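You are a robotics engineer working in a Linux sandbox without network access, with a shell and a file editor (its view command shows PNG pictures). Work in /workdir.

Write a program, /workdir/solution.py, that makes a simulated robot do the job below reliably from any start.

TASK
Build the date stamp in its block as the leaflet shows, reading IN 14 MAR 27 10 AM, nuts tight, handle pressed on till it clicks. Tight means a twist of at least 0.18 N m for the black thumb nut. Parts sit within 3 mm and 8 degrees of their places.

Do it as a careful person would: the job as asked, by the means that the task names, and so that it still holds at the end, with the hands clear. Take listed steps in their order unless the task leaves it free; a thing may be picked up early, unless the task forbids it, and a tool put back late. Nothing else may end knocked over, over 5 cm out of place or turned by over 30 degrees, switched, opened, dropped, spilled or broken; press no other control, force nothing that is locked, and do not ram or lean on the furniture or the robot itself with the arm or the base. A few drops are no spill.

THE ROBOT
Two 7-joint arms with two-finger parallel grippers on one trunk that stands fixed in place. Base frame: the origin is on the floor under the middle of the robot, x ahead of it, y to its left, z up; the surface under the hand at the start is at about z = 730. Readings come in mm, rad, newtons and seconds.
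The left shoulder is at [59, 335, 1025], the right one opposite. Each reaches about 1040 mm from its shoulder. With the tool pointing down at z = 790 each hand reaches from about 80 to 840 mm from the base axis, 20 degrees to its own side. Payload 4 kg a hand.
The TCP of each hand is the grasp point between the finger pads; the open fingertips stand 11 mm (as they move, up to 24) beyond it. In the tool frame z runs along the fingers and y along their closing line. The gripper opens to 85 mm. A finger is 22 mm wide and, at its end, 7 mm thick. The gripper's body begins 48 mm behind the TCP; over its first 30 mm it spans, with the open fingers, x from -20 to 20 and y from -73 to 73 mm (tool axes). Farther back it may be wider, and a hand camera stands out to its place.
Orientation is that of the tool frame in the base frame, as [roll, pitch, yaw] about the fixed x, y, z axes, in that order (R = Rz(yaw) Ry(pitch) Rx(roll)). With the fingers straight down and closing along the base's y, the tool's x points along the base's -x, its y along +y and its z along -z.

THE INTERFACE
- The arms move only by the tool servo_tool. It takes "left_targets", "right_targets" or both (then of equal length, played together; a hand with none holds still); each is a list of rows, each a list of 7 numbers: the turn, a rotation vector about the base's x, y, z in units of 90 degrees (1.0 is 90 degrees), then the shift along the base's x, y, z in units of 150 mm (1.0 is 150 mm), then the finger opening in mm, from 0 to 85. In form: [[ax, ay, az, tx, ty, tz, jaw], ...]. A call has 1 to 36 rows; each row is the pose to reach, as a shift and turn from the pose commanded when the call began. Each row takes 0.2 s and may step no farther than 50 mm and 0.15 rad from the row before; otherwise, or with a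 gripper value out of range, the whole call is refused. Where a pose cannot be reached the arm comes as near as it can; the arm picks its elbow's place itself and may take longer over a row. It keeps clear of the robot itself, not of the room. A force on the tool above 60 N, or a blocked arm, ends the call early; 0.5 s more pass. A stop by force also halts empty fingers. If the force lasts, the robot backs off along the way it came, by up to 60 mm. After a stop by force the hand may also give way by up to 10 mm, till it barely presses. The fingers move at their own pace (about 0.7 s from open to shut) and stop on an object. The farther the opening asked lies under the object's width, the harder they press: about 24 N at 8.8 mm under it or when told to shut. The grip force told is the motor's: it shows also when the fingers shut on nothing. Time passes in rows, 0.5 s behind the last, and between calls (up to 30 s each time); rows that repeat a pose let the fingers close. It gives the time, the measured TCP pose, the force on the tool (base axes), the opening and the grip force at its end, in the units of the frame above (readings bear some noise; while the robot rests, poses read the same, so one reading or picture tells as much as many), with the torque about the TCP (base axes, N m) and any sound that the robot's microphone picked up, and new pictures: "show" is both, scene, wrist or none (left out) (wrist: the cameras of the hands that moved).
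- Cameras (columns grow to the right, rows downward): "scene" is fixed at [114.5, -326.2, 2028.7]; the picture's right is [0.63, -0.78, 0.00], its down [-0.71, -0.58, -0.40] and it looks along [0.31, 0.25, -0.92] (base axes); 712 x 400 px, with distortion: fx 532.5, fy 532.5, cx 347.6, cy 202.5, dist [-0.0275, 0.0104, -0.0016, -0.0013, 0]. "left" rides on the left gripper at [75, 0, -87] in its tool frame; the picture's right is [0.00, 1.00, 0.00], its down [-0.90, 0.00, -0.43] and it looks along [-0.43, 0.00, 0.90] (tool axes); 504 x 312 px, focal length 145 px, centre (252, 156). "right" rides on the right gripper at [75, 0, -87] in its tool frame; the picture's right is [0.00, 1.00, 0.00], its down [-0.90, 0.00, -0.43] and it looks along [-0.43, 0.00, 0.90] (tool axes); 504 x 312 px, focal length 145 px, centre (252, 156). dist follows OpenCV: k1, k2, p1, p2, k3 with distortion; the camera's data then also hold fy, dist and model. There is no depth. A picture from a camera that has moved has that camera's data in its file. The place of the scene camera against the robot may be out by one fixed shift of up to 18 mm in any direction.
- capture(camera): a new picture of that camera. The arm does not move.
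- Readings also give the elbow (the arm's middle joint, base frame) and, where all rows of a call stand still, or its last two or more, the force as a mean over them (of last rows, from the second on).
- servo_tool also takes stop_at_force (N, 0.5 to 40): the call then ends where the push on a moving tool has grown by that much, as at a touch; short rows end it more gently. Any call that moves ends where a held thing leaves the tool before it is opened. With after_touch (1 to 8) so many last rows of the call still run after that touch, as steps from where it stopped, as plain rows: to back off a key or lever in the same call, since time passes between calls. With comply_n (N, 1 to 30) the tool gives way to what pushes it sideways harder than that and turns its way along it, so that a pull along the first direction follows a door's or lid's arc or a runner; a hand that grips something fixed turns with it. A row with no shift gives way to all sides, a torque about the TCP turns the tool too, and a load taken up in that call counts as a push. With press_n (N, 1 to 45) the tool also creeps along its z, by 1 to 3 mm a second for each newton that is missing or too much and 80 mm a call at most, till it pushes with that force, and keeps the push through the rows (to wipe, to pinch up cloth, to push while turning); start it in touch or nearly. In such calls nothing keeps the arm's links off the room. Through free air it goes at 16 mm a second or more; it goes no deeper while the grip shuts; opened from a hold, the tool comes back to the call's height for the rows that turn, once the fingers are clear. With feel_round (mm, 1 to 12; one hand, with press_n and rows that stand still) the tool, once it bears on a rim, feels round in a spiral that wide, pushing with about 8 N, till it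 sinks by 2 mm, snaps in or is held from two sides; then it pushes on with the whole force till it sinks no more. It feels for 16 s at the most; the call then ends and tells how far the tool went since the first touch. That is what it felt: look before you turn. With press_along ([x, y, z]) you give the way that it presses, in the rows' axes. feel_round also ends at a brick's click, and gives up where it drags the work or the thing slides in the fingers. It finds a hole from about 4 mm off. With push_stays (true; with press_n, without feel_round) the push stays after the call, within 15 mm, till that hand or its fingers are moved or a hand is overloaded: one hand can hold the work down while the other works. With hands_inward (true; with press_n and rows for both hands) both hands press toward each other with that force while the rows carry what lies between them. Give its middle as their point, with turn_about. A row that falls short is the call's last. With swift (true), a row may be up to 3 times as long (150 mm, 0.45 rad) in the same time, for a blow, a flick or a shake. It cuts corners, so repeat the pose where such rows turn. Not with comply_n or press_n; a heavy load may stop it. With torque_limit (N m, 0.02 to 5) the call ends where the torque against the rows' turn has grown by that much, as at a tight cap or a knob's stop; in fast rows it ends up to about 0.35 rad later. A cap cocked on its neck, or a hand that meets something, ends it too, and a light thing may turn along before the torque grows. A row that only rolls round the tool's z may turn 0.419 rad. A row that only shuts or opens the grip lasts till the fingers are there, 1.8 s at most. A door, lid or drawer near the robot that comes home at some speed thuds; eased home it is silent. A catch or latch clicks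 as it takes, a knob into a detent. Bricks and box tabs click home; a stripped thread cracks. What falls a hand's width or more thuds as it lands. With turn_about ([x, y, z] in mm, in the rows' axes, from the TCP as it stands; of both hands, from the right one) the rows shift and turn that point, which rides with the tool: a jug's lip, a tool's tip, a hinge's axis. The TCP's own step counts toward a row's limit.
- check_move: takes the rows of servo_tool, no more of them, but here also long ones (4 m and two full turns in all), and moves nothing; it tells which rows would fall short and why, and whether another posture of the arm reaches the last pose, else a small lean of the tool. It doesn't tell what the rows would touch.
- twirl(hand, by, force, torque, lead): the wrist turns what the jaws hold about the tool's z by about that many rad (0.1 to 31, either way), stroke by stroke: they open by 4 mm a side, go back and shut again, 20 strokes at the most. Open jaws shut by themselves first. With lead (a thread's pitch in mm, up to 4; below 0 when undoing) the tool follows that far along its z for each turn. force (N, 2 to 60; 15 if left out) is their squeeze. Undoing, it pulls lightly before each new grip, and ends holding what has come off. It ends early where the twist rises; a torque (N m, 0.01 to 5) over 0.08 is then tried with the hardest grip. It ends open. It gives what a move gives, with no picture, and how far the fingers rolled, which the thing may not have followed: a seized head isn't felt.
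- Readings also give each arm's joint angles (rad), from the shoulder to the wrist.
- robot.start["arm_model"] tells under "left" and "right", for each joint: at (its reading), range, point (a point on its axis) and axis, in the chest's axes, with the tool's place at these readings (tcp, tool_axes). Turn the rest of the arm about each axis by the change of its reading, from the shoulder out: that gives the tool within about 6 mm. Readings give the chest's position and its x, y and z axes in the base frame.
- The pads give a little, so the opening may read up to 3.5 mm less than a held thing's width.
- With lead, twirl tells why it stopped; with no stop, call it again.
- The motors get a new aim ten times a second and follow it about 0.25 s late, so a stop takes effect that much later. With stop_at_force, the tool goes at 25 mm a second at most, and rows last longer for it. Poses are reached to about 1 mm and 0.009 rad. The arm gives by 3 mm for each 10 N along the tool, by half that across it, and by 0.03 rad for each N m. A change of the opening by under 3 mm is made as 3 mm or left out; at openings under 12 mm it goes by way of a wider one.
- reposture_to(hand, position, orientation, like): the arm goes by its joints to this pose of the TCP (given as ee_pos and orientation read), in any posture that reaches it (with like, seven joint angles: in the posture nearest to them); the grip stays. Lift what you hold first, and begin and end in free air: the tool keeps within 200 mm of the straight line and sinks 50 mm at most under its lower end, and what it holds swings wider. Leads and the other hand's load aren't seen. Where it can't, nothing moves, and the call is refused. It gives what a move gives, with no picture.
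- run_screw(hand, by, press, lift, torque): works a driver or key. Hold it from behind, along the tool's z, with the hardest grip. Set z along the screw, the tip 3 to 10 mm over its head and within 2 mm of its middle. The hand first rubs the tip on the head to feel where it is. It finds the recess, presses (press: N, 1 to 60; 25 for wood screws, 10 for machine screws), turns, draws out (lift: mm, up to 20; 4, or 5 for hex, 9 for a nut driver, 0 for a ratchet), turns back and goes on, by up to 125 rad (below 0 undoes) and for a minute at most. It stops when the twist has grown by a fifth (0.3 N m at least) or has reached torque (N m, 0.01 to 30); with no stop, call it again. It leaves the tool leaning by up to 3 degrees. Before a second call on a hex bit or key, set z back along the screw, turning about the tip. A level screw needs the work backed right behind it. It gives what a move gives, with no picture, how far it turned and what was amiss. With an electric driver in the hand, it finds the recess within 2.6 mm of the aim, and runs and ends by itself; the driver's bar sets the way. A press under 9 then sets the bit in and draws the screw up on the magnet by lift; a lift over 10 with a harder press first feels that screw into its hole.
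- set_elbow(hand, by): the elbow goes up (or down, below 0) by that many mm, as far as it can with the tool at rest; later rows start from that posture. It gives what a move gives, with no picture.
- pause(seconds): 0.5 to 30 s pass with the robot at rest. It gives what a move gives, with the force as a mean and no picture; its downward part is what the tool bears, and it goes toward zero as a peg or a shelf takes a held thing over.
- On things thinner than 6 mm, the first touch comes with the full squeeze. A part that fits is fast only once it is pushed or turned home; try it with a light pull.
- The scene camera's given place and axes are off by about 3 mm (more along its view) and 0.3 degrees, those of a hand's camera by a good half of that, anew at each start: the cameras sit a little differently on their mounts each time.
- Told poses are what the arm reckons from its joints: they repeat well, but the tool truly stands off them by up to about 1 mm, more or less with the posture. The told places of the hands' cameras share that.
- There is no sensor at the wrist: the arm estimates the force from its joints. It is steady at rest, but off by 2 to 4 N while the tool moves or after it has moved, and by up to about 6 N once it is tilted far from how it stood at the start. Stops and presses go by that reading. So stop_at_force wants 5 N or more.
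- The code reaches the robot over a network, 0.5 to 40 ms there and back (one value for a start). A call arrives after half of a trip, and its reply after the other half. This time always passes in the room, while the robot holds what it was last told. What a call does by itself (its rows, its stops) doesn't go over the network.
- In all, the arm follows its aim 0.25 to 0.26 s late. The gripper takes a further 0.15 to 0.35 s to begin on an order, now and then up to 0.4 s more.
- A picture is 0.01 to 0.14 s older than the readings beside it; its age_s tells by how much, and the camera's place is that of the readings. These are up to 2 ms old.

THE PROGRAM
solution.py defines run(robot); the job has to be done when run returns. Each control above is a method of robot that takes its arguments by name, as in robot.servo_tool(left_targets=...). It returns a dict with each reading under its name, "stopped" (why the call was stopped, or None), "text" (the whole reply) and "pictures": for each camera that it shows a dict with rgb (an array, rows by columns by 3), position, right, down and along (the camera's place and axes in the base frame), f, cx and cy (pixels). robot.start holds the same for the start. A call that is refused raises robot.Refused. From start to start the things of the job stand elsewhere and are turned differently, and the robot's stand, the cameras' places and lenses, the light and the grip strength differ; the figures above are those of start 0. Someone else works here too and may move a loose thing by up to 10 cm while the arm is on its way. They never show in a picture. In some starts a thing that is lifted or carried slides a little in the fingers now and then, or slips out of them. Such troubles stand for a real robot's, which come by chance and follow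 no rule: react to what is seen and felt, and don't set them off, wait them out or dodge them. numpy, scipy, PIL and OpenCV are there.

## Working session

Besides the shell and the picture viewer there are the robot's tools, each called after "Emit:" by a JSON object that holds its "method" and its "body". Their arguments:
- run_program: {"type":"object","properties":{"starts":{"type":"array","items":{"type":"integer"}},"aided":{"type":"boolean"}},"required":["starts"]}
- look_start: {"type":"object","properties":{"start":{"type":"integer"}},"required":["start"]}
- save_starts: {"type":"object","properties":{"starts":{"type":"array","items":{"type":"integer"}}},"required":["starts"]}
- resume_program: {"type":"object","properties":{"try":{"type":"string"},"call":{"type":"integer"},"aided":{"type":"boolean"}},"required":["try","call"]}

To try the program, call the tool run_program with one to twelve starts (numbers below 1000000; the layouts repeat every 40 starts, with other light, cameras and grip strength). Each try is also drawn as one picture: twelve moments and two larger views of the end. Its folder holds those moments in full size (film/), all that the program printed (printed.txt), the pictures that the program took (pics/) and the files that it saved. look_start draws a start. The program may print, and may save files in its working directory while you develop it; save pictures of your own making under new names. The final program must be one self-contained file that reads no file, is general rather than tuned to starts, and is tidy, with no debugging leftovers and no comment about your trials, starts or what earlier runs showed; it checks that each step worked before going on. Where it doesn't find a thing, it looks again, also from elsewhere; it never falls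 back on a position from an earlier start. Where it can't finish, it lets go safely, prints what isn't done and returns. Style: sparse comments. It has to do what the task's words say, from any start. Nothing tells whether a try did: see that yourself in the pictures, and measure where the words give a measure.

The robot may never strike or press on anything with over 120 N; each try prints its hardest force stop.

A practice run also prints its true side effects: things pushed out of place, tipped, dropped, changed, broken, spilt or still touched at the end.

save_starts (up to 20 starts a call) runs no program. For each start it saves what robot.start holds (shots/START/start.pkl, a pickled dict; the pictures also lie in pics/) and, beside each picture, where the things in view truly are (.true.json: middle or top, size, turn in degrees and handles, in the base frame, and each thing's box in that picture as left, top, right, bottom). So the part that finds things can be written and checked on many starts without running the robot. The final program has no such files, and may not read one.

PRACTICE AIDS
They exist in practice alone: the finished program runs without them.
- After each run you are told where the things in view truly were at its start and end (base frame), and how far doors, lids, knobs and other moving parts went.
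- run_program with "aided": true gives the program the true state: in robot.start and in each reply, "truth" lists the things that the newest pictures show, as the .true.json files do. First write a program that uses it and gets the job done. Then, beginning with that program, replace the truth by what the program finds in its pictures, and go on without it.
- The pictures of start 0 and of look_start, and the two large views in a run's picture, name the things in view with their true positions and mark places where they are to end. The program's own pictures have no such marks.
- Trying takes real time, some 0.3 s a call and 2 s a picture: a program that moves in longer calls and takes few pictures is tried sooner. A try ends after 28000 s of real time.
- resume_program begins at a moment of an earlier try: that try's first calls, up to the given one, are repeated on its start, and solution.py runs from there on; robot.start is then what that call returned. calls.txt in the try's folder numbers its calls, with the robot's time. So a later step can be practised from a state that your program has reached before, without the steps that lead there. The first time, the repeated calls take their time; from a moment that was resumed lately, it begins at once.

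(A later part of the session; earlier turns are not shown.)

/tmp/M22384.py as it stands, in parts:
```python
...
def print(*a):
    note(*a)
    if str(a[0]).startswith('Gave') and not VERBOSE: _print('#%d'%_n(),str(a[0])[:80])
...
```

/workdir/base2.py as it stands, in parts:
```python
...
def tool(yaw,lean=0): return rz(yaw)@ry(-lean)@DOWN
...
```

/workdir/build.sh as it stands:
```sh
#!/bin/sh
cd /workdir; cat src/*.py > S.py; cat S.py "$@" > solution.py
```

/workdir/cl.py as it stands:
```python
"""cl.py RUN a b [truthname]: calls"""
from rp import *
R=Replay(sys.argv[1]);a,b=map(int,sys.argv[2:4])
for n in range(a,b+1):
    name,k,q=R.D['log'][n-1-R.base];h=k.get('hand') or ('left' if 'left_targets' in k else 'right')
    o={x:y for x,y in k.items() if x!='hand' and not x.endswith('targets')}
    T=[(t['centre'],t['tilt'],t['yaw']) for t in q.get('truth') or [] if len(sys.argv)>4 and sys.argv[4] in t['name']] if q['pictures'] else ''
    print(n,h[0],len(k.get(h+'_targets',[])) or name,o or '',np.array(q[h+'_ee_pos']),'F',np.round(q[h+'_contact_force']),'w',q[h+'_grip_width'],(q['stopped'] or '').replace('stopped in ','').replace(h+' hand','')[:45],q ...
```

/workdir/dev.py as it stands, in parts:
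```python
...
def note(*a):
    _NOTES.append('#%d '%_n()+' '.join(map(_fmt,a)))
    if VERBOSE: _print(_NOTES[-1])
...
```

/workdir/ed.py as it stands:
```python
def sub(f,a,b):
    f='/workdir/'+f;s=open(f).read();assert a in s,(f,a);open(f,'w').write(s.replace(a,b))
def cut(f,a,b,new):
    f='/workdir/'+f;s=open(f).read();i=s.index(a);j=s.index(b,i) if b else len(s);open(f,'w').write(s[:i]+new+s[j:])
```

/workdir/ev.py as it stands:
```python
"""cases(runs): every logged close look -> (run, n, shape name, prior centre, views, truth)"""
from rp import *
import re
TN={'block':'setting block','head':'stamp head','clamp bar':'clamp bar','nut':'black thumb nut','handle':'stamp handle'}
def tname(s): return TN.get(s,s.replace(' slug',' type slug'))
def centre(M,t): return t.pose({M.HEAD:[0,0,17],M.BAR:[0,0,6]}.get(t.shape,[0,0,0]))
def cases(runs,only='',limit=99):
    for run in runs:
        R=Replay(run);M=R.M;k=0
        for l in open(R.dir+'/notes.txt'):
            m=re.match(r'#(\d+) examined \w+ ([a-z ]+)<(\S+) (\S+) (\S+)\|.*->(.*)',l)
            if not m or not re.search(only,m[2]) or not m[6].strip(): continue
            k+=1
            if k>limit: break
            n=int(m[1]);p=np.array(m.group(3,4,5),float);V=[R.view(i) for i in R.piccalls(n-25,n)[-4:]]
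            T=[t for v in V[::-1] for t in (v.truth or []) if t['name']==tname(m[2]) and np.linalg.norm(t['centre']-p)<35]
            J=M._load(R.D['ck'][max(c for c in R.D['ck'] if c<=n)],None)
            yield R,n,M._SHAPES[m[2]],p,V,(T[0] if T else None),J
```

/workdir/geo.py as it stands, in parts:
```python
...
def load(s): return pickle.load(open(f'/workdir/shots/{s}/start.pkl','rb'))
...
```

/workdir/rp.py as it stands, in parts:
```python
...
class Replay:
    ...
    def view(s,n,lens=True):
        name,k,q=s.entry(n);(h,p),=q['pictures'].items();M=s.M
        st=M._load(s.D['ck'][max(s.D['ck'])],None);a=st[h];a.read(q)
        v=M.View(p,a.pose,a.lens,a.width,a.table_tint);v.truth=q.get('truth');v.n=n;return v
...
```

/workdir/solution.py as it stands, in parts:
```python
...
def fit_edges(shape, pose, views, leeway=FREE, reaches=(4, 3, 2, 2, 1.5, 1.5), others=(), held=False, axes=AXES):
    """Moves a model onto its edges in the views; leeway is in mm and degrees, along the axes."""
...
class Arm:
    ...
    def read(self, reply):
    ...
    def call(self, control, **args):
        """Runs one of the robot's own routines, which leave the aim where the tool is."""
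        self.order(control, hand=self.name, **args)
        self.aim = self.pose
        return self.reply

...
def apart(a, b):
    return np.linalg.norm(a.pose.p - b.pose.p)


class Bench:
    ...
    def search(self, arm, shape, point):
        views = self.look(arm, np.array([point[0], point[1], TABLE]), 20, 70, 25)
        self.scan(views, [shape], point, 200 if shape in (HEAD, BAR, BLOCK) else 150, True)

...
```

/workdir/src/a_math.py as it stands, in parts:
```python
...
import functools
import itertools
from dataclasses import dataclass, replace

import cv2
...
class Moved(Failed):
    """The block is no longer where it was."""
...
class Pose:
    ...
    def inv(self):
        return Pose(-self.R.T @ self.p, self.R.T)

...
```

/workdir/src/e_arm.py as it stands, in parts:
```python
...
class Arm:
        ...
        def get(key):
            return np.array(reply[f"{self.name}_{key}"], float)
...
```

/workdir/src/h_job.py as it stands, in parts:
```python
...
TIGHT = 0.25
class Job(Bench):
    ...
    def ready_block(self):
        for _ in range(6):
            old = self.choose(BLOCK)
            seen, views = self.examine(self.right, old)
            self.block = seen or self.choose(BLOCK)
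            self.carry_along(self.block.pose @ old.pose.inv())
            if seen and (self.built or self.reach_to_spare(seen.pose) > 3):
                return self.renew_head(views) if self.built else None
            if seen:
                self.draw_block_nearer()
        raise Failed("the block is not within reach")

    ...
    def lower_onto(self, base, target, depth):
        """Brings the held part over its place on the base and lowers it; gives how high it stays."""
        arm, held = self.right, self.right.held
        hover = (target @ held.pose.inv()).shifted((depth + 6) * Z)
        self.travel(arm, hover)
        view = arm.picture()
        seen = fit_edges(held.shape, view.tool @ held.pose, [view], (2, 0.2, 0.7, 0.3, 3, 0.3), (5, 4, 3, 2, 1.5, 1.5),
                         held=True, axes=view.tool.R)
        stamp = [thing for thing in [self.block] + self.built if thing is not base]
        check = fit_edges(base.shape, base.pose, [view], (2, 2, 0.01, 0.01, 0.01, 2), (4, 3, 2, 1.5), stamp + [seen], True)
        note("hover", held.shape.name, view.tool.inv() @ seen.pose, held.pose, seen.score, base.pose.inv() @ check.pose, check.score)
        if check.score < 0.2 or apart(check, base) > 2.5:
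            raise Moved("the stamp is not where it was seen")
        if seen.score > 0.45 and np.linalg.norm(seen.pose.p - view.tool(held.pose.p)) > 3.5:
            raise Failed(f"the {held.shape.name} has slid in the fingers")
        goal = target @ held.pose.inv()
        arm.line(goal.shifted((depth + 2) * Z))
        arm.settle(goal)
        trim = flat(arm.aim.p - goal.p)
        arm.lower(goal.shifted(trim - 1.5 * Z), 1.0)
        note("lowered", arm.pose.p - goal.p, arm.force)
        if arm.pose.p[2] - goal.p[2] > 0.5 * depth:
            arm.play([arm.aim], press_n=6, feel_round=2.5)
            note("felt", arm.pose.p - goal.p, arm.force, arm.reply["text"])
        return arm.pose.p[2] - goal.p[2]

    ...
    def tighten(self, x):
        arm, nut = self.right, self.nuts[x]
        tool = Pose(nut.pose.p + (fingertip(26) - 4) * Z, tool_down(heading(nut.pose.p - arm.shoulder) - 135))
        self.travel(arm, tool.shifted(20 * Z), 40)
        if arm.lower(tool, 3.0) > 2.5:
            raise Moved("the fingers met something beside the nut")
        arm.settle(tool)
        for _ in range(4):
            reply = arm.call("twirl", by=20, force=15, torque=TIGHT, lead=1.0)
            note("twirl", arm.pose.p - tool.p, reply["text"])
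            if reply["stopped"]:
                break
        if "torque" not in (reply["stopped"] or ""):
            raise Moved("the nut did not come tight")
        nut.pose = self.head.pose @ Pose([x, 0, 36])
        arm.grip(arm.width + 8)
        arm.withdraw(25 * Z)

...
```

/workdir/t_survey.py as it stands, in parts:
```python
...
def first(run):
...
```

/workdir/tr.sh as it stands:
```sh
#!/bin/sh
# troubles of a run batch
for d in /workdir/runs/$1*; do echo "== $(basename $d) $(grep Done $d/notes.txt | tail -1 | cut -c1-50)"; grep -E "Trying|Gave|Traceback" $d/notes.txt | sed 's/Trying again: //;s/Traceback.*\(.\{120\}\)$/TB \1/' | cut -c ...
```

```bash
cd /workdir; export OMP_NUM_THREADS=1; python cl.py 024_start7 742 750; python - <<'E'
from rp import *
R=Replay('024_start7')
for n in range(743,749):
    name,k,q=R.D['log'][n-1];print(n,np.degrees(q['right_joint angles']).round(),np.array(k.get('right_targets',[[0]])[-1]).round(2),[l for l in q['text'].split('\n') if not l.startswith(('left','right','chest','clock','truth'))])
print(R.start['arm_model']['right']['range'])
E
grep -h "Trying\|Gave" runs/02[234]*/notes.txt | sed 's/#[0-9]* //' | cut -c1-90 | sort | uniq -c | sort -rn
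```

```text
742 r 1  [686.4 -13.9 827.6] F [-2. -2. -1.] w 85.3   
743 r 1 {'show': 'wrist'} [686.  -13.6 827.6] F [-1. -1. -0.] w 85.3   []
744 r 1  [678.  -15.6 828.2] F [-1. -1. -0.] w 40.0   
745 r set_elbow {'by': 22.750083053968183} [675.1 -15.1 824.7] F [-2. -1. -1.] w 40.0   
746 r 14  [568.2 -36.6 833.7] F [ 0.  1. -0.] w 40.0   
747 r 1  [568.2 -36.6 832.8] F [0. 1. 0.] w 48.1   
748 r 1  [568.7 -36.7 856.9] F [-2.  0. -1.] w 48.1   
749 r 1  [565.  -35.8 829.7] F [-1. -1.  0.] w 40.0   
750 r 7 {'stop_at_force': 6} [564.8 -35.6 809.9] F [-2. -1.  1.] w 40.0   
743 [ 19.  72. -42.  29.  39.  85. 154.] [ 0.  0.  0.  0.  0.  0. 85.] []
744 [ 18.  71. -41.  33.  38.  84. 145.] [-0.   -0.   -0.09 -0.05 -0.01  0.   40.  ] []
745 [ 23.  68. -18.  34.  17.  81. 152.] [0] []
746 [35. 49.  9. 72. -7. 60. 50.] [-0.   -0.01 -1.21 -0.73 -0.14  0.03 40.  ] []
747 [35. 49.  9. 72. -7. 60. 50.] [ 0.  0.  0.  0.  0.  0. 48.] []
748 [35. 47.  9. 71. -7. 63. 50.] [-0.   -0.    0.    0.    0.    0.16 48.  ] []
[[-3.05433, 3.05433], [-2.19911, 2.19911], [-3.05433, 3.05433], [0.03491, 2.53073], [-3.05433, 3.05433], [-2.04204, 2.04204], [-3.05433, 3.05433]]
     15 Trying again: the right arm has no way to get there.
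      7 Trying again: there is no free place for the green slug.
      3 Trying again: the left arm has no way to get there.
      3 Trying again: the handle slipped out of the fingers.
      3 Trying again: the block is not within reach.
      2 Trying again: the right arm refused (row 1 steps farther than a row can; nothing moved).
      2 Trying again: the right arm did not arrive (fell short).
      2 Trying again: the nut did not come tight.
      2 Trying again: the nut could not be taken.
      2 Trying again: the clamp bar could not be taken.
      2 Gave up, as the handle was not found. Not done: the handle.
      2 Gave up, as it kept going wrong. Not done: a look at the table, the block, the head, the s
      1 Trying again: the yellow slug slipped out of the fingers.
      1 Trying again: the yellow slug is not where it was seen.
      1 Trying again: the yellow slug does not sit in its place.
      1 Trying again: the yellow slug could not be taken.
      1 Trying again: the stamp is not where it was seen.
      1 Trying again: the right arm cannot look there.
      1 Trying again: the orange slug slipped out of the fingers.
      1 Trying again: the head slipped out of the fingers.
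      1 Trying again: the head could not be taken.
      1 Trying again: the green slug slipped out of the fingers.
      1 Trying again: the clamp bar slipped out of the fingers.
      1 Trying again: the blue slug slipped out of the fingers.
      1 Gave up, as the red slug was not found. Not done: the slug IN, the slug 14, the slug MAR, 
      1 Gave up, as the clamp bar was not found. Not done: the clamp bar, the left nut, the right 
      1 Gave up, as it kept going wrong. Not done: the slug 10, the slug AM, the clamp bar, the le
```

```bash
cd /workdir; export OMP_NUM_THREADS=1; python - <<'E'
import pickle,glob,numpy as np
for kind in ('set_elbow','twirl'):
  A=[]
  for f in glob.glob('runs/02[34]*/log.pkl'):
    L=pickle.load(open(f,'rb'))['log']
    for (n0,k0,q0),(n1,k1,q1),(n2,k2,q2) in zip(L,L[1:],L[2:]):
        if n1!=kind or n2!='servo_tool': continue
        h=k1['hand']
        if h+'_targets' not in k2 or q2['stopped']: continue
        p=[np.array(q[h+'_ee_pos']) for q in (q0,q1,q2)];s=150*np.array(k2[h+'_targets'][-1][3:6])
        A.append([np.linalg.norm(p[1]-p[0]),np.linalg.norm(p[2]-s-p[0]),np.linalg.norm(p[2]-s-p[1])])
  A=np.array(A);print(kind,len(A),A.mean(0).round(2))
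  for t in (1.5,2.5,3.5): print(t,(A[:,0]>t).sum(),A[A[:,0]>t].mean(0).round(2))
E
```

```text
set_elbow 1193 [0.65 0.8  0.66]
1.5 16 [1.87 1.24 1.19]
2.5 2 [3.62 0.84 3.97]
3.5 1 [4.57 0.54 4.97]
twirl 98 [1.22 1.23 0.09]
1.5 38 [2.12 2.13 0.15]
2.5 6 [2.79 2.8  0.18]
3.5 0 [nan nan nan]<stdin>:13: RuntimeWarning: Mean of empty slice.
numpy/_core/_methods.py:136: RuntimeWarning: invalid value encountered in divide
  ret = um.true_divide(
```

```bash
cd /workdir; export OMP_NUM_THREADS=1; python - <<'E'
from ed import *
cut('src/h_job.py','''        for _ in range(4):
            reply = arm.call("twirl", by=20''','''        nut.pose = self.head.pose @ Pose([x, 0, 36])''','''        for _ in range(6):
            stopped = arm.call("twirl", by=20, force=15, torque=TIGHT, lead=1.0)["stopped"] or ""
            note("twirl", arm.pose.p - tool.p, arm.reply["text"])
            twist = re.search(r"about ([\\d.]+) N m", stopped)
            if "torque" in stopped or (stopped and not twist):
                break
        if "torque" not in stopped and not (twist and float(twist[1]) > 0.205):
            raise Moved("the nut did not come tight")
''')
sub('src/a_math.py','import itertools\n','import itertools\nimport re\n')
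cut('src/h_job.py','''        stamp = [thing for thing in [self.block] + self.built if thing is not base]''','''            raise Moved("the stamp is not where it was seen")
        if seen.score > 0.45''','''        stamp = [self.block] + self.built
        for part in (base, self.block):
            hiding = [thing for thing in stamp if thing is not part] + [seen]
            check = fit_edges(part.shape, part.pose, [view], (2, 2, 0.01, 0.01, 0.01, 2), (4, 3, 2, 1.5), hiding, True)
            if check.score > 0:
                break
        note("hover", held.shape.name, view.tool.inv() @ seen.pose, held.pose, seen.score, part.pose.inv() @ check.pose, check.score)
        if check.score < 0.2 or apart(check, part) > 2.5:
''')
E
./build.sh dev.py; python -c "import ast;ast.parse(open('solution.py').read())"
```

```text
(no output)
```

Emit:
{"method": "run_program", "body": {"starts": [1,5,37,17,18,19,20,21,22,23,24,25], "aided": true}}

```text
start 1: the program ran to its end; ended at 1843 s after 795 calls; force stops 0; side effects: none; picture: runs/026_start1/film.png
truly, at the start (base frame, mm): setting block middle [689.0, -93.0, 740.0], turned 83.0 degrees; stamp head middle [628.0, -250.0, 767.0], turned 117.0 degrees; red type slug middle [655.0, 122.0, 753.0], turned 13.0 degrees; white type slug middle [732.0, 138.0, 745.0], turned 91.0 degrees; yellow type slug middle [659.0, 64.0, 753.0], turned 42.0 degrees; blue type slug middle [665.0, 234.0, 753.0], turned -171.0 degrees; green type slug middle [727.0, 15.0, 738.0], turned 22.0 degrees; orange type slug middle [597.0, -24.0, 745.0], turned 136.0 degrees; clamp bar middle [761.0, -348.0, 745.0], turned 90.0 degrees; black thumb nut middle [567.0, -261.0, 744.0], turned 28.0 degrees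; black thumb nut middle [695.0, -388.0, 744.0], turned 121.0 degrees; stamp handle middle [622.0, -372.0, 753.0], turned -33.0 degrees; yellow type slug middle [625.0, 212.0, 753.0], turned -90.0 degrees; orange type slug middle [625.0, 140.0, 753.0], turned -90.0 degrees; white type slug middle [689.0, 176.0, 753.0], turned -90.0 degrees; type case middle [657.0, 140.0, 739.0], turned -90.0 degrees
truly, at the end (base frame, mm): setting block middle [689.0, -93.0, 740.0], turned 83.0 degrees; stamp head middle [689.0, -93.0, 769.0], turned 83.0 degrees; green type slug middle [692.0, -65.0, 759.0], turned 83.0 degrees; orange type slug middle [694.0, -50.0, 759.0], turned 83.0 degrees; clamp bar middle [689.0, -93.0, 784.0], turned 83.0 degrees; black thumb nut middle [697.0, -32.0, 788.0], turned 19.0 degrees; black thumb nut middle [681.0, -153.0, 788.0], turned 174.0 degrees; stamp handle middle [689.0, -93.0, 817.0], turned 48.0 degrees; yellow t-shirt middle [630.0, 545.0, 762.0], its own corners (two of the hem, then the upper outer ends) [[551.0, 540.0, 731.0], [623.0, 549.0, 731.0], [679.0, 446.0, 731.0], [575.0, 621.0, 731.0]], the middle of its top edge [713.0, 522.0, 735.0], 21% lying open; stamp board middle [657.0, -320.0, 738.0], turned -90.0 degrees; yellow type slug middle [625.0, 212.0, 753.0], turned -90.0 degrees
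last: #793 Done: the handle. retries 0

start 5: the program ran to its end; ended at 1757 s after 767 calls; force stops 0; side effects: none; picture: runs/026_start5/film.png
truly, at the start (base frame, mm): setting block middle [610.0, -85.0, 740.0], turned -8.0 degrees; stamp head middle [662.0, -320.0, 771.0], turned -90.0 degrees; red type slug middle [558.0, 81.0, 736.0], turned -156.0 degrees; white type slug middle [661.0, 107.0, 753.0], turned -91.0 degrees; yellow type slug middle [577.0, 194.0, 742.0], turned 106.0 degrees; blue type slug middle [649.0, 274.0, 737.0], turned 65.0 degrees; green type slug middle [731.0, 262.0, 736.0], turned -134.0 degrees; orange type slug middle [552.0, 122.0, 737.0], turned 113.0 degrees; clamp bar middle [722.0, -320.0, 756.0], turned -90.0 degrees; black thumb nut middle [761.0, -378.0, 738.0], turned -93.0 degrees; black thumb nut middle [581.0, -211.0, 738.0], turned -100.0 degrees; stamp handle middle [581.0, -299.0, 754.0], turned -102.0 degrees; orange type slug middle [625.0, 140.0, 753.0], turned -90.0 degrees; yellow type slug middle [625.0, 212.0, 753.0], turned -90.0 degrees; type case middle [657.0, 140.0, 739.0], turned -90.0 degrees; white type slug middle [689.0, 176.0, 753.0], turned -90.0 degrees
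truly, at the end (base frame, mm): setting block middle [610.0, -85.0, 740.0], turned -8.0 degrees; stamp head middle [610.0, -85.0, 769.0], turned -8.0 degrees; red type slug middle [567.0, -80.0, 759.0], turned -8.0 degrees; white type slug middle [582.0, -81.0, 759.0], turned -7.0 degrees; yellow type slug middle [602.0, -84.0, 759.0], turned -7.0 degrees; blue type slug middle [622.0, -86.0, 759.0], turned -8.0 degrees; green type slug middle [638.0, -89.0, 759.0], turned -8.0 degrees; orange type slug middle [654.0, -91.0, 759.0], turned -8.0 degrees; clamp bar middle [610.0, -86.0, 784.0], turned 172.0 degrees; black thumb nut middle [550.0, -77.0, 788.0], turned -161.0 degrees; black thumb nut middle [671.0, -93.0, 788.0], turned 162.0 degrees; stamp handle middle [610.0, -86.0, 817.0], turned -41.0 degrees; yellow t-shirt middle [630.0, 544.0, 762.0], its own corners (two of the hem, then the upper outer ends) [[551.0, 540.0, 731.0], [623.0, 549.0, 731.0], [679.0, 446.0, 731.0], [575.0, 621.0, 731.0]], the middle of its top edge [714.0, 522.0, 735.0], 21% lying open; stamp board middle [656.0, -320.0, 738.0], turned -90.0 degrees; yellow type slug middle [625.0, 212.0, 753.0], turned -90.0 degrees
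last: #766 Done: the handle. retries 0

start 37: the program ran to its end; ended at 1867 s after 812 calls; force stops 0; side effects: none; picture: runs/026_start37/film.png
truly, at the start (base frame, mm): setting block middle [689.0, 25.0, 740.0], turned -20.0 degrees; stamp head middle [646.0, -161.0, 763.0], turned 21.0 degrees; red type slug middle [616.0, 161.0, 736.0], turned 173.0 degrees; white type slug middle [607.0, 269.0, 737.0], turned 38.0 degrees; yellow type slug middle [770.0, 329.0, 753.0], turned 63.0 degrees; blue type slug middle [623.0, 202.0, 737.0], turned 44.0 degrees; green type slug middle [678.0, 112.0, 736.0], turned -172.0 degrees; orange type slug middle [708.0, 276.0, 753.0], turned -29.0 degrees; clamp bar middle [766.0, -189.0, 756.0], turned 94.0 degrees; black thumb nut middle [763.0, -314.0, 744.0], turned -45.0 degrees; black thumb nut middle [634.0, -246.0, 744.0], turned -110.0 degrees; stamp handle middle [643.0, -328.0, 751.0], turned -3.0 degrees; stamp board middle [707.0, -220.0, 738.0], turned -90.0 degrees; orange type slug middle [675.0, 240.0, 753.0], turned -90.0 degrees; yellow type slug middle [675.0, 312.0, 753.0], turned -90.0 degrees; type case middle [707.0, 240.0, 739.0], turned -90.0 degrees
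truly, at the end (base frame, mm): setting block middle [632.0, -1.0, 740.0], turned -15.0 degrees; stamp head middle [632.0, -1.0, 769.0], turned -15.0 degrees; blue type slug middle [643.0, -3.0, 759.0], turned -15.0 degrees; green type slug middle [659.0, -7.0, 759.0], turned -15.0 degrees; orange type slug middle [674.0, -11.0, 759.0], turned -15.0 degrees; clamp bar middle [632.0, -1.0, 784.0], turned -15.0 degrees; black thumb nut middle [691.0, -16.0, 788.0], turned -69.0 degrees; black thumb nut middle [573.0, 15.0, 788.0], turned 156.0 degrees; stamp handle middle [632.0, -1.0, 817.0], turned -154.0 degrees; yellow t-shirt middle [680.0, 645.0, 762.0], its own corners (two of the hem, then the upper outer ends) [[601.0, 640.0, 731.0], [673.0, 649.0, 731.0], [729.0, 546.0, 731.0], [625.0, 721.0, 731.0]], the middle of its top edge [763.0, 622.0, 735.0], 21% lying open; yellow type slug middle [675.0, 312.0, 753.0], turned -90.0 degrees; orange type slug middle [675.0, 240.0, 753.0], turned -90.0 degrees
last: #811 Done: the handle. retries 1

start 17: the program ran to its end; ended at 1990 s after 894 calls; force stops 0; side effects: none; picture: runs/026_start17/film.png
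truly, at the start (base frame, mm): setting block middle [646.0, -107.0, 740.0], turned 0.0 degrees; stamp head middle [588.0, -360.0, 766.0], turned -7.0 degrees; red type slug middle [660.0, 235.0, 753.0], turned 176.0 degrees; white type slug middle [667.0, 72.0, 753.0], turned -176.0 degrees; yellow type slug middle [750.0, 177.0, 738.0], turned -93.0 degrees; blue type slug middle [563.0, 51.0, 738.0], turned 117.0 degrees; green type slug middle [702.0, 260.0, 745.0], turned -103.0 degrees; orange type slug middle [721.0, 88.0, 753.0], turned -55.0 degrees; clamp bar middle [582.0, -257.0, 750.0], turned 149.0 degrees; black thumb nut middle [673.0, -213.0, 740.0], turned 46.0 degrees; black thumb nut middle [663.0, -426.0, 741.0], turned 50.0 degrees; stamp handle middle [605.0, -424.0, 749.0], turned -46.0 degrees; yellow type slug middle [625.0, 212.0, 753.0], turned -90.0 degrees; orange type slug middle [625.0, 140.0, 753.0], turned -90.0 degrees; white type slug middle [689.0, 176.0, 753.0], turned -90.0 degrees; type case middle [657.0, 140.0, 739.0], turned -90.0 degrees
truly, at the end (base frame, mm): setting block middle [646.0, -107.0, 740.0], turned 0.0 degrees; stamp head middle [645.0, -108.0, 769.0], turned 0.0 degrees; clamp bar middle [646.0, -108.0, 784.0], turned -1.0 degrees; black thumb nut middle [584.0, -107.0, 788.0], turned 32.0 degrees; black thumb nut middle [706.0, -108.0, 788.0], turned 4.0 degrees; stamp handle middle [646.0, -108.0, 817.0], turned 159.0 degrees; yellow t-shirt middle [630.0, 544.0, 762.0], its own corners (two of the hem, then the upper outer ends) [[551.0, 540.0, 731.0], [623.0, 549.0, 731.0], [679.0, 446.0, 731.0], [575.0, 621.0, 731.0]], the middle of its top edge [714.0, 522.0, 735.0], 21% lying open; stamp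 board middle [657.0, -320.0, 738.0], turned -90.0 degrees; yellow type slug middle [625.0, 212.0, 753.0], turned -90.0 degrees
last: #893 Done: the handle. retries 0

start 18: the program did not end by itself; ended at 48 s after 36 calls; force stops 0; side effects: none; picture: runs/026_start18/film.png
truly, at the start (base frame, mm): setting block middle [616.0, -124.0, 740.0], turned -175.0 degrees; stamp head middle [646.0, -461.0, 765.0], turned 93.0 degrees; red type slug middle [655.0, 176.0, 753.0], turned -144.0 degrees; white type slug middle [744.0, 151.0, 737.0], turned -4.0 degrees; yellow type slug middle [563.0, -16.0, 738.0], turned 104.0 degrees; blue type slug middle [730.0, 52.0, 745.0], turned 166.0 degrees; green type slug middle [752.0, -4.0, 738.0], turned 84.0 degrees; orange type slug middle [562.0, 62.0, 737.0], turned -3.0 degrees; clamp bar middle [721.0, -380.0, 756.0], turned -92.0 degrees; black thumb nut middle [737.0, -250.0, 736.0], turned -93.0 degrees; black thumb nut middle [564.0, -379.0, 744.0], turned 39.0 degrees; stamp handle middle [569.0, -486.0, 749.0], turned -137.0 degrees; yellow type slug middle [619.0, 158.0, 753.0], turned -89.0 degrees; orange type slug middle [621.0, 86.0, 753.0], turned -89.0 degrees; stamp board middle [656.0, -378.0, 738.0], turned -92.0 degrees; white type slug middle [684.0, 123.0, 753.0], turned -89.0 degrees
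truly, at the end (base frame, mm): setting block middle [616.0, -124.0, 740.0], turned -175.0 degrees; stamp head middle [646.0, -461.0, 765.0], turned 93.0 degrees; red type slug middle [655.0, 176.0, 753.0], turned -144.0 degrees; white type slug middle [744.0, 151.0, 737.0], turned -4.0 degrees; yellow type slug middle [563.0, -16.0, 738.0], turned 104.0 degrees; blue type slug middle [730.0, 52.0, 745.0], turned 166.0 degrees; green type slug middle [752.0, -4.0, 738.0], turned 84.0 degrees; orange type slug middle [562.0, 62.0, 737.0], turned -3.0 degrees; clamp bar middle [721.0, -380.0, 756.0], turned -92.0 degrees; black thumb nut middle [737.0, -250.0, 736.0], turned -93.0 degrees; black thumb nut middle [564.0, -379.0, 744.0], turned 39.0 degrees; stamp handle middle [569.0, -486.0, 749.0], turned -137.0 degrees; stamp leaflet middle [910.0, -198.0, 863.0], turned -79.0 degrees; stamp board middle [656.0, -378.0, 738.0], turned -92.0 degrees; green type slug middle [685.0, 51.0, 753.0], turned -89.0 degrees; type case middle [653.0, 87.0, 739.0], turned -89.0 degrees

start 19: the program ran to its end; ended at 1549 s after 724 calls; force stops 0; side effects: none; picture: runs/026_start19/film.png
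truly, at the start (base frame, mm): setting block middle [634.0, -80.0, 740.0], turned -38.0 degrees; stamp head middle [661.0, -265.0, 769.0], turned 97.0 degrees; red type slug middle [741.0, 158.0, 738.0], turned -81.0 degrees; white type slug middle [558.0, 208.0, 738.0], turned 89.0 degrees; yellow type slug middle [594.0, 254.0, 745.0], turned -91.0 degrees; blue type slug middle [658.0, 132.0, 753.0], turned 64.0 degrees; green type slug middle [553.0, 143.0, 738.0], turned -114.0 degrees; orange type slug middle [561.0, 173.0, 738.0], turned -111.0 degrees; clamp bar middle [717.0, -404.0, 748.0], turned 16.0 degrees; black thumb nut middle [744.0, -251.0, 744.0], turned 126.0 degrees; black thumb nut middle [568.0, -293.0, 744.0], turned 94.0 degrees; stamp handle middle [579.0, -419.0, 751.0], turned -166.0 degrees; stamp board middle [657.0, -320.0, 738.0], turned -90.0 degrees; orange type slug middle [625.0, 140.0, 753.0], turned -90.0 degrees; yellow type slug middle [625.0, 212.0, 753.0], turned -90.0 degrees; type case middle [657.0, 140.0, 739.0], turned -90.0 degrees
truly, at the end (base frame, mm): setting block middle [634.0, -80.0, 740.0], turned -38.0 degrees; stamp head middle [634.0, -81.0, 769.0], turned -38.0 degrees; red type slug middle [598.0, -54.0, 759.0], turned -38.0 degrees; white type slug middle [612.0, -63.0, 759.0], turned -37.0 degrees; yellow type slug middle [627.0, -75.0, 759.0], turned -37.0 degrees; blue type slug middle [643.0, -88.0, 759.0], turned -38.0 degrees; orange type slug middle [669.0, -107.0, 759.0], turned -38.0 degrees; clamp bar middle [634.0, -80.0, 784.0], turned -38.0 degrees; black thumb nut middle [682.0, -118.0, 788.0], turned 4.0 degrees; black thumb nut middle [586.0, -43.0, 788.0], turned 35.0 degrees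; stamp handle middle [634.0, -80.0, 817.0], turned 114.0 degrees; yellow t-shirt middle [630.0, 544.0, 762.0], its own corners (two of the hem, then the upper outer ends) [[551.0, 540.0, 731.0], [623.0, 549.0, 731.0], [679.0, 446.0, 731.0], [575.0, 621.0, 731.0]], the middle of its top edge [714.0, 522.0, 735.0], 21% lying open; stamp board middle [657.0, -320.0, 738.0], turned -90.0 degrees; yellow type slug middle [625.0, 212.0, 753.0], turned -90.0 degrees
last: #723 Done: the handle. retries 0

start 20: the program ran to its end; ended at 1770 s after 792 calls; force stops 0; side effects: none; picture: runs/026_start20/film.png
truly, at the start (base frame, mm): setting block middle [659.0, -108.0, 740.0], turned 12.0 degrees; stamp head middle [623.0, -313.0, 763.0], turned -176.0 degrees; red type slug middle [667.0, 44.0, 753.0], turned -18.0 degrees; white type slug middle [558.0, 88.0, 738.0], turned 84.0 degrees; yellow type slug middle [755.0, 247.0, 740.0], turned -115.0 degrees; blue type slug middle [583.0, 247.0, 745.0], turned 22.0 degrees; green type slug middle [745.0, 202.0, 738.0], turned 86.0 degrees; orange type slug middle [718.0, -1.0, 738.0], turned -4.0 degrees; clamp bar middle [745.0, -338.0, 756.0], turned 105.0 degrees; black thumb nut middle [687.0, -236.0, 744.0], turned 101.0 degrees; black thumb nut middle [553.0, -278.0, 736.0], turned 13.0 degrees; stamp handle middle [608.0, -370.0, 772.0], turned -89.0 degrees; orange type slug middle [625.0, 140.0, 753.0], turned -90.0 degrees; yellow type slug middle [625.0, 212.0, 753.0], turned -90.0 degrees; type case middle [657.0, 140.0, 739.0], turned -90.0 degrees; green type slug middle [689.0, 104.0, 753.0], turned -90.0 degrees
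truly, at the end (base frame, mm): setting block middle [659.0, -108.0, 740.0], turned 12.0 degrees; stamp head middle [659.0, -108.0, 769.0], turned 12.0 degrees; orange type slug middle [701.0, -98.0, 759.0], turned 12.0 degrees; clamp bar middle [659.0, -108.0, 784.0], turned 11.0 degrees; black thumb nut middle [599.0, -120.0, 788.0], turned 117.0 degrees; black thumb nut middle [718.0, -95.0, 788.0], turned -20.0 degrees; stamp handle middle [659.0, -108.0, 817.0], turned -78.0 degrees; yellow t-shirt middle [630.0, 545.0, 762.0], its own corners (two of the hem, then the upper outer ends) [[551.0, 540.0, 731.0], [623.0, 549.0, 731.0], [679.0, 446.0, 731.0], [575.0, 621.0, 731.0]], the middle of its top edge [713.0, 522.0, 735.0], 21% lying open; stamp board middle [665.0, -311.0, 738.0], turned -89.0 degrees; yellow type slug middle [625.0, 212.0, 753.0], turned -90.0 degrees
last: #790 Done: the handle. retries 0

start 21: the program ran to its end; ended at 443 s after 250 calls; force stops 0; side effects: none; picture: runs/026_start21/film.png
truly, at the start (base frame, mm): setting block middle [633.0, -178.0, 740.0], turned -104.0 degrees; stamp head middle [625.0, -450.0, 763.0], turned -85.0 degrees; red type slug middle [651.0, 149.0, 745.0], turned -92.0 degrees; white type slug middle [656.0, -30.0, 753.0], turned -3.0 degrees; yellow type slug middle [683.0, 172.0, 738.0], turned 22.0 degrees; blue type slug middle [748.0, 99.0, 737.0], turned 86.0 degrees; green type slug middle [657.0, 91.0, 753.0], turned -146.0 degrees; orange type slug middle [560.0, -29.0, 738.0], turned -76.0 degrees; clamp bar middle [704.0, -529.0, 748.0], turned 86.0 degrees; black thumb nut middle [670.0, -323.0, 744.0], turned 176.0 degrees; black thumb nut middle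 [680.0, -520.0, 744.0], turned -162.0 degrees; stamp handle middle [495.0, -487.0, 745.0], turned -30.0 degrees; yellow type slug middle [625.0, 112.0, 753.0], turned -90.0 degrees; orange type slug middle [625.0, 40.0, 753.0], turned -90.0 degrees; white type slug middle [689.0, 76.0, 753.0], turned -90.0 degrees; type case middle [657.0, 40.0, 739.0], turned -90.0 degrees
truly, at the end (base frame, mm): setting block middle [633.0, -178.0, 740.0], turned -104.0 degrees; stamp head middle [633.0, -177.0, 769.0], turned -104.0 degrees; red type slug middle [430.0, 80.0, 745.0], turned 120.0 degrees; white type slug middle [656.0, -30.0, 753.0], turned -3.0 degrees; yellow type slug middle [683.0, 172.0, 738.0], turned 22.0 degrees; blue type slug middle [748.0, 99.0, 737.0], turned 86.0 degrees; green type slug middle [657.0, 91.0, 753.0], turned -146.0 degrees; orange type slug middle [560.0, -29.0, 738.0], turned -76.0 degrees; clamp bar middle [704.0, -529.0, 748.0], turned 86.0 degrees; black thumb nut middle [670.0, -323.0, 744.0], turned 176.0 degrees; black thumb nut middle [680.0, -520.0, 744.0], turned -162.0 degrees; stamp handle middle [495.0, -487.0, 745.0], turned -30.0 degrees; yellow t-shirt middle [630.0, 445.0, 762.0], its own corners (two of the hem, then the upper outer ends) [[551.0, 440.0, 731.0], [623.0, 449.0, 731.0], [679.0, 346.0, 731.0], [575.0, 521.0, 731.0]], the middle of its top edge [713.0, 422.0, 735.0], 21% lying open; stamp board middle [657.0, -425.0, 738.0], turned -83.0 degrees
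#249 Gave up, as it kept going wrong. Not done: the slug IN, the slug 14, the slug MA
last: #192 Done: the head. retries 9

start 22: the program ran to its end; ended at 1587 s after 773 calls; force stops 0; side effects: none; picture: runs/026_start22/film.png
truly, at the start (base frame, mm): setting block middle [617.0, -140.0, 740.0], turned -90.0 degrees; stamp head middle [577.0, -338.0, 767.0], turned -44.0 degrees; red type slug middle [606.0, 168.0, 753.0], turned -41.0 degrees; white type slug middle [606.0, 94.0, 753.0], turned -135.0 degrees; yellow type slug middle [594.0, -27.0, 738.0], turned 177.0 degrees; blue type slug middle [542.0, -37.0, 737.0], turned 24.0 degrees; green type slug middle [520.0, 87.0, 736.0], turned 163.0 degrees; orange type slug middle [667.0, 92.0, 753.0], turned 92.0 degrees; clamp bar middle [672.0, -370.0, 756.0], turned -90.0 degrees; black thumb nut middle [596.0, -263.0, 740.0], turned 2.0 degrees; black thumb nut middle [651.0, -476.0, 741.0], turned -179.0 degrees; stamp handle middle [444.0, -554.0, 745.0], turned -151.0 degrees; yellow type slug middle [575.0, 162.0, 753.0], turned -90.0 degrees; orange type slug middle [575.0, 90.0, 753.0], turned -90.0 degrees; white type slug middle [639.0, 126.0, 753.0], turned -90.0 degrees; type case middle [607.0, 90.0, 739.0], turned -90.0 degrees
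truly, at the end (base frame, mm): setting block middle [617.0, -140.0, 740.0], turned -90.0 degrees; stamp head middle [617.0, -140.0, 769.0], turned -90.0 degrees; red type slug middle [618.0, -95.0, 759.0], turned -90.0 degrees; orange type slug middle [617.0, -183.0, 759.0], turned -90.0 degrees; clamp bar middle [617.0, -140.0, 784.0], turned 89.0 degrees; black thumb nut middle [617.0, -201.0, 788.0], turned 58.0 degrees; stamp handle middle [617.0, -140.0, 817.0], turned -37.0 degrees; yellow t-shirt middle [580.0, 495.0, 762.0], its own corners (two of the hem, then the upper outer ends) [[501.0, 490.0, 731.0], [573.0, 499.0, 731.0], [629.0, 396.0, 731.0], [525.0, 571.0, 731.0]], the middle of its top edge [663.0, 472.0, 735.0], 21% lying open; stamp board middle [607.0, -370.0, 738.0], turned -90.0 degrees; yellow type slug middle [575.0, 162.0, 753.0], turned -90.0 degrees
last: #772 Done: the handle. retries 0

start 23: the program ran to its end; ended at 1878 s after 814 calls; force stops 0; side effects: none; picture: runs/026_start23/film.png
truly, at the start (base frame, mm): setting block middle [607.0, -42.0, 740.0], turned 1.0 degrees; stamp head middle [622.0, -317.0, 771.0], turned -98.0 degrees; red type slug middle [607.0, 171.0, 753.0], turned 46.0 degrees; white type slug middle [545.0, 228.0, 753.0], turned 163.0 degrees; yellow type slug middle [639.0, 140.0, 753.0], turned -90.0 degrees; blue type slug middle [528.0, 108.0, 738.0], turned 156.0 degrees; green type slug middle [656.0, 271.0, 738.0], turned 1.0 degrees; orange type slug middle [639.0, 68.0, 753.0], turned -90.0 degrees; clamp bar middle [681.0, -326.0, 756.0], turned -98.0 degrees; black thumb nut middle [518.0, -215.0, 736.0], turned 149.0 degrees; black thumb nut middle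 [567.0, -430.0, 736.0], turned 44.0 degrees; stamp handle middle [530.0, -351.0, 754.0], turned 48.0 degrees; yellow type slug middle [575.0, 212.0, 753.0], turned -90.0 degrees; orange type slug middle [575.0, 140.0, 753.0], turned -90.0 degrees; white type slug middle [639.0, 176.0, 753.0], turned -90.0 degrees; type case middle [607.0, 140.0, 739.0], turned -90.0 degrees
truly, at the end (base frame, mm): setting block middle [607.0, -42.0, 740.0], turned 1.0 degrees; stamp head middle [607.0, -42.0, 769.0], turned 1.0 degrees; red type slug middle [562.0, -43.0, 759.0], turned 1.0 degrees; white type slug middle [579.0, -43.0, 759.0], turned 1.0 degrees; yellow type slug middle [599.0, -42.0, 759.0], turned 1.0 degrees; blue type slug middle [619.0, -42.0, 759.0], turned 1.0 degrees; green type slug middle [635.0, -41.0, 759.0], turned 1.0 degrees; orange type slug middle [651.0, -41.0, 759.0], turned 1.0 degrees; clamp bar middle [607.0, -42.0, 784.0], turned -179.0 degrees; black thumb nut middle [546.0, -43.0, 788.0], turned 125.0 degrees; black thumb nut middle [668.0, -41.0, 788.0], turned -1.0 degrees; stamp handle middle [388.0, -160.0, 745.0], turned -170.0 degrees; yellow t-shirt middle [580.0, 545.0, 762.0], its own corners (two of the hem, then the upper outer ends) [[501.0, 540.0, 731.0], [573.0, 549.0, 731.0], [629.0, 446.0, 731.0], [525.0, 621.0, 731.0]], the middle of its top edge [663.0, 522.0, 735.0], 21% lying open; stamp board middle [617.0, -316.0, 738.0], turned -98.0 degrees; yellow type slug middle [574.0, 212.0, 753.0], turned -90.0 degrees; orange type slug middle [574.0, 140.0, 753.0], turned -90.0 degrees
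#813 Gave up, as it kept going wrong. Not done: the handle.
last: #650 Done: tightening the right nut. retries 8

start 24: the program ran to its end; ended at 1628 s after 853 calls; force stops 0; side effects: none; picture: runs/026_start24/film.png
truly, at the start (base frame, mm): setting block middle [616.0, -27.0, 740.0], turned -153.0 degrees; stamp head middle [612.0, -270.0, 771.0], turned -90.0 degrees; red type slug middle [543.0, 213.0, 753.0], turned 52.0 degrees; white type slug middle [607.0, 202.0, 753.0], turned -68.0 degrees; yellow type slug middle [549.0, 148.0, 753.0], turned 65.0 degrees; blue type slug middle [662.0, 300.0, 745.0], turned 106.0 degrees; green type slug middle [670.0, 217.0, 753.0], turned 40.0 degrees; orange type slug middle [702.0, 254.0, 737.0], turned -167.0 degrees; clamp bar middle [672.0, -270.0, 756.0], turned -90.0 degrees; black thumb nut middle [505.0, -203.0, 740.0], turned -140.0 degrees; black thumb nut middle [683.0, -368.0, 744.0], turned -84.0 degrees; stamp handle middle [614.0, -412.0, 745.0], turned -98.0 degrees; stamp board middle [607.0, -270.0, 738.0], turned -90.0 degrees; yellow type slug middle [575.0, 262.0, 753.0], turned -90.0 degrees; orange type slug middle [575.0, 190.0, 753.0], turned -90.0 degrees; white type slug middle [639.0, 226.0, 753.0], turned -90.0 degrees
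truly, at the end (base frame, mm): setting block middle [561.0, -24.0, 740.0], turned -154.0 degrees; stamp head middle [561.0, -24.0, 769.0], turned -154.0 degrees; clamp bar middle [561.0, -24.0, 784.0], turned 26.0 degrees; black thumb nut middle [616.0, 2.0, 788.0], turned 97.0 degrees; black thumb nut middle [645.0, -180.0, 744.0], turned -45.0 degrees; stamp handle middle [614.0, -412.0, 745.0], turned -98.0 degrees; yellow t-shirt middle [580.0, 595.0, 762.0], its own corners (two of the hem, then the upper outer ends) [[501.0, 590.0, 731.0], [573.0, 599.0, 731.0], [629.0, 496.0, 731.0], [525.0, 671.0, 731.0]], the middle of its top edge [663.0, 572.0, 735.0], 21% lying open; yellow type slug middle [575.0, 262.0, 753.0], turned -90.0 degrees; stamp board middle [607.0, -270.0, 738.0], turned -90.0 degrees; orange type slug middle [575.0, 190.0, 753.0], turned -90.0 degrees; white type slug middle [639.0, 226.0, 753.0], turned -90.0 degrees; type case middle [607.0, 190.0, 739.0], turned -90.0 degrees
#852 Gave up, as the nut was not found. Not done: the right nut, tightening the left 
last: #682 Done: the left nut. retries 2

start 25: the program ran to its end; ended at 1569 s after 742 calls; force stops 0; side effects: none; picture: runs/026_start25/film.png
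truly, at the start (base frame, mm): setting block middle [648.0, -46.0, 740.0], turned -94.0 degrees; stamp head middle [544.0, -216.0, 759.0], turned 91.0 degrees; red type slug middle [648.0, 77.0, 745.0], turned 148.0 degrees; white type slug middle [720.0, 178.0, 753.0], turned 151.0 degrees; yellow type slug middle [721.0, 325.0, 738.0], turned -162.0 degrees; blue type slug middle [658.0, 222.0, 753.0], turned 8.0 degrees; green type slug middle [576.0, 212.0, 738.0], turned -81.0 degrees; orange type slug middle [658.0, 150.0, 753.0], turned 53.0 degrees; clamp bar middle [740.0, -177.0, 749.0], turned -110.0 degrees; black thumb nut middle [645.0, -262.0, 744.0], turned 121.0 degrees; black thumb nut middle [599.0, -257.0, 744.0], turned -90.0 degrees; stamp handle middle [667.0, -383.0, 748.0], turned -41.0 degrees; orange type slug middle [625.0, 190.0, 753.0], turned -90.0 degrees; yellow type slug middle [625.0, 262.0, 753.0], turned -90.0 degrees; type case middle [657.0, 190.0, 739.0], turned -90.0 degrees; white type slug middle [689.0, 226.0, 753.0], turned -90.0 degrees
truly, at the end (base frame, mm): setting block middle [648.0, -46.0, 740.0], turned -94.0 degrees; stamp head middle [648.0, -45.0, 769.0], turned -95.0 degrees; red type slug middle [651.0, -1.0, 759.0], turned -95.0 degrees; white type slug middle [650.0, -17.0, 759.0], turned -95.0 degrees; yellow type slug middle [649.0, -37.0, 759.0], turned -94.0 degrees; blue type slug middle [647.0, -57.0, 759.0], turned -95.0 degrees; green type slug middle [646.0, -73.0, 759.0], turned -95.0 degrees; orange type slug middle [645.0, -89.0, 759.0], turned -95.0 degrees; clamp bar middle [648.0, -46.0, 784.0], turned 85.0 degrees; black thumb nut middle [653.0, 16.0, 788.0], turned 10.0 degrees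; black thumb nut middle [643.0, -106.0, 788.0], turned 98.0 degrees; stamp handle middle [648.0, -46.0, 817.0], turned 101.0 degrees; yellow t-shirt middle [630.0, 595.0, 762.0], its own corners (two of the hem, then the upper outer ends) [[551.0, 590.0, 731.0], [623.0, 599.0, 731.0], [679.0, 496.0, 731.0], [575.0, 671.0, 731.0]], the middle of its top edge [713.0, 572.0, 735.0], 21% lying open; yellow type slug middle [625.0, 262.0, 753.0], turned -90.0 degrees; stamp board middle [657.0, -270.0, 738.0], turned -90.0 degrees; orange type slug middle [625.0, 190.0, 753.0], turned -90.0 degrees
last: #741 Done: the handle. retries 0
```

```bash
cd /workdir; ./tr.sh 026 10 2>/dev/null; ls runs/026_start18; cat runs/026_start18/hang.txt runs/026_start18/printed.txt
```

```text
== 026_start1 #793 Done: the handle.
== 026_start17 #893 Done: the handle.
== 026_start18 
== 026_start19 #723 Done: the handle.
== 026_start20 #790 Done: the handle.
== 026_start21 #192 Done: the head.
#60 the head slipped out of the fingers.
#147 the right arm has no way to get there.
#219 the right arm cannot look there.
#224 the right arm cannot look there.
#229 the right arm cannot look there.
#234 the right arm cannot look there.
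#239 the right arm cannot look there.
#244 the right arm cannot look there.
#249 the right arm cannot look there.
#249 Gave up, as it kept going wrong. Not done: the slug IN, the slug 14, the slug MAR, the slug 27, the slug 10, the slug AM, the clamp bar
== 026_start22 #772 Done: the handle.
== 026_start23 #650 Done: tightening the right nut.
#378 the green slug slipped out of the fingers.
#735 the handle is not where it was seen.
#748 the handle is not where it was seen.
#761 the handle is not where it was seen.
#774 the handle is not where it was seen.
#787 the handle is not where it was seen.
#800 the handle is not where it was seen.
#813 the handle is not where it was seen.
#813 Gave up, as it kept going wrong. Not done: the handle.
== 026_start24 #682 Done: the left nut.
#561 the nut slipped out of the fingers.
#626 the nut slipped out of the fingers.
#852 Gave up, as the nut was not found. Not done: the right nut, tightening the left nut, tightening the right nut, the handle.
== 026_start25 #741 Done: the handle.
== 026_start37 #811 Done: the handle.
#247 the white slug slipped out of the fingers.
== 026_start5 #766 Done: the handle.
calls.txt
film
film.png
hang.txt
pics
printed.txt
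solution.py
```

```bash
cd /workdir; free -m; cat /sys/fs/cgroup/memory.max /sys/fs/cgroup/memory.peak /sys/fs/cgroup/memory.events 2>&1 | head -12; ulimit -v; export OMP_NUM_THREADS=1; cat > t_a.py <<'E'
import resource,tracemalloc,time
from t_survey import *
print(resource.getrusage(0).ru_maxrss//1024)
tracemalloc.start();t=time.time()
R,M,J,V,T=first('026_start19')
print(resource.getrusage(0).ru_maxrss//1024,[x//2**20 for x in tracemalloc.get_traced_memory()],time.time()-t)
E
python t_a.py; for d in runs/026*; do echo $d $(stat -c %y $d/hang.txt $d/notes.txt 2>/dev/null| cut -c12-19); done; grep -h slow runs/026*/notes.txt
```

```text
               total        used        free      shared  buff/cache   available
Mem:            3984         308        3752          13          95        3676
Swap:              0           0           0
cat: /sys/fs/cgroup/memory.max: No such file or directory
cat: /sys/fs/cgroup/memory.peak: No such file or directory
cat: /sys/fs/cgroup/memory.events: No such file or directory
unlimited
46
524 [221, 350] 42.207125425338745
runs/026_start1 18:14:49 18:48:16
runs/026_start17 18:15:01 18:51:20
runs/026_start18 18:14:38
runs/026_start19 18:14:38 18:43:06
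runs/026_start20 18:14:50 18:47:37
runs/026_start21 18:15:00 18:25:52
runs/026_start22 18:14:38 18:44:02
runs/026_start23 18:14:48 18:48:32
runs/026_start24 18:14:49 18:42:49
runs/026_start25 18:14:37 18:43:49
runs/026_start37 18:15:01 18:49:03
runs/026_start5 18:15:00 18:47:42
```

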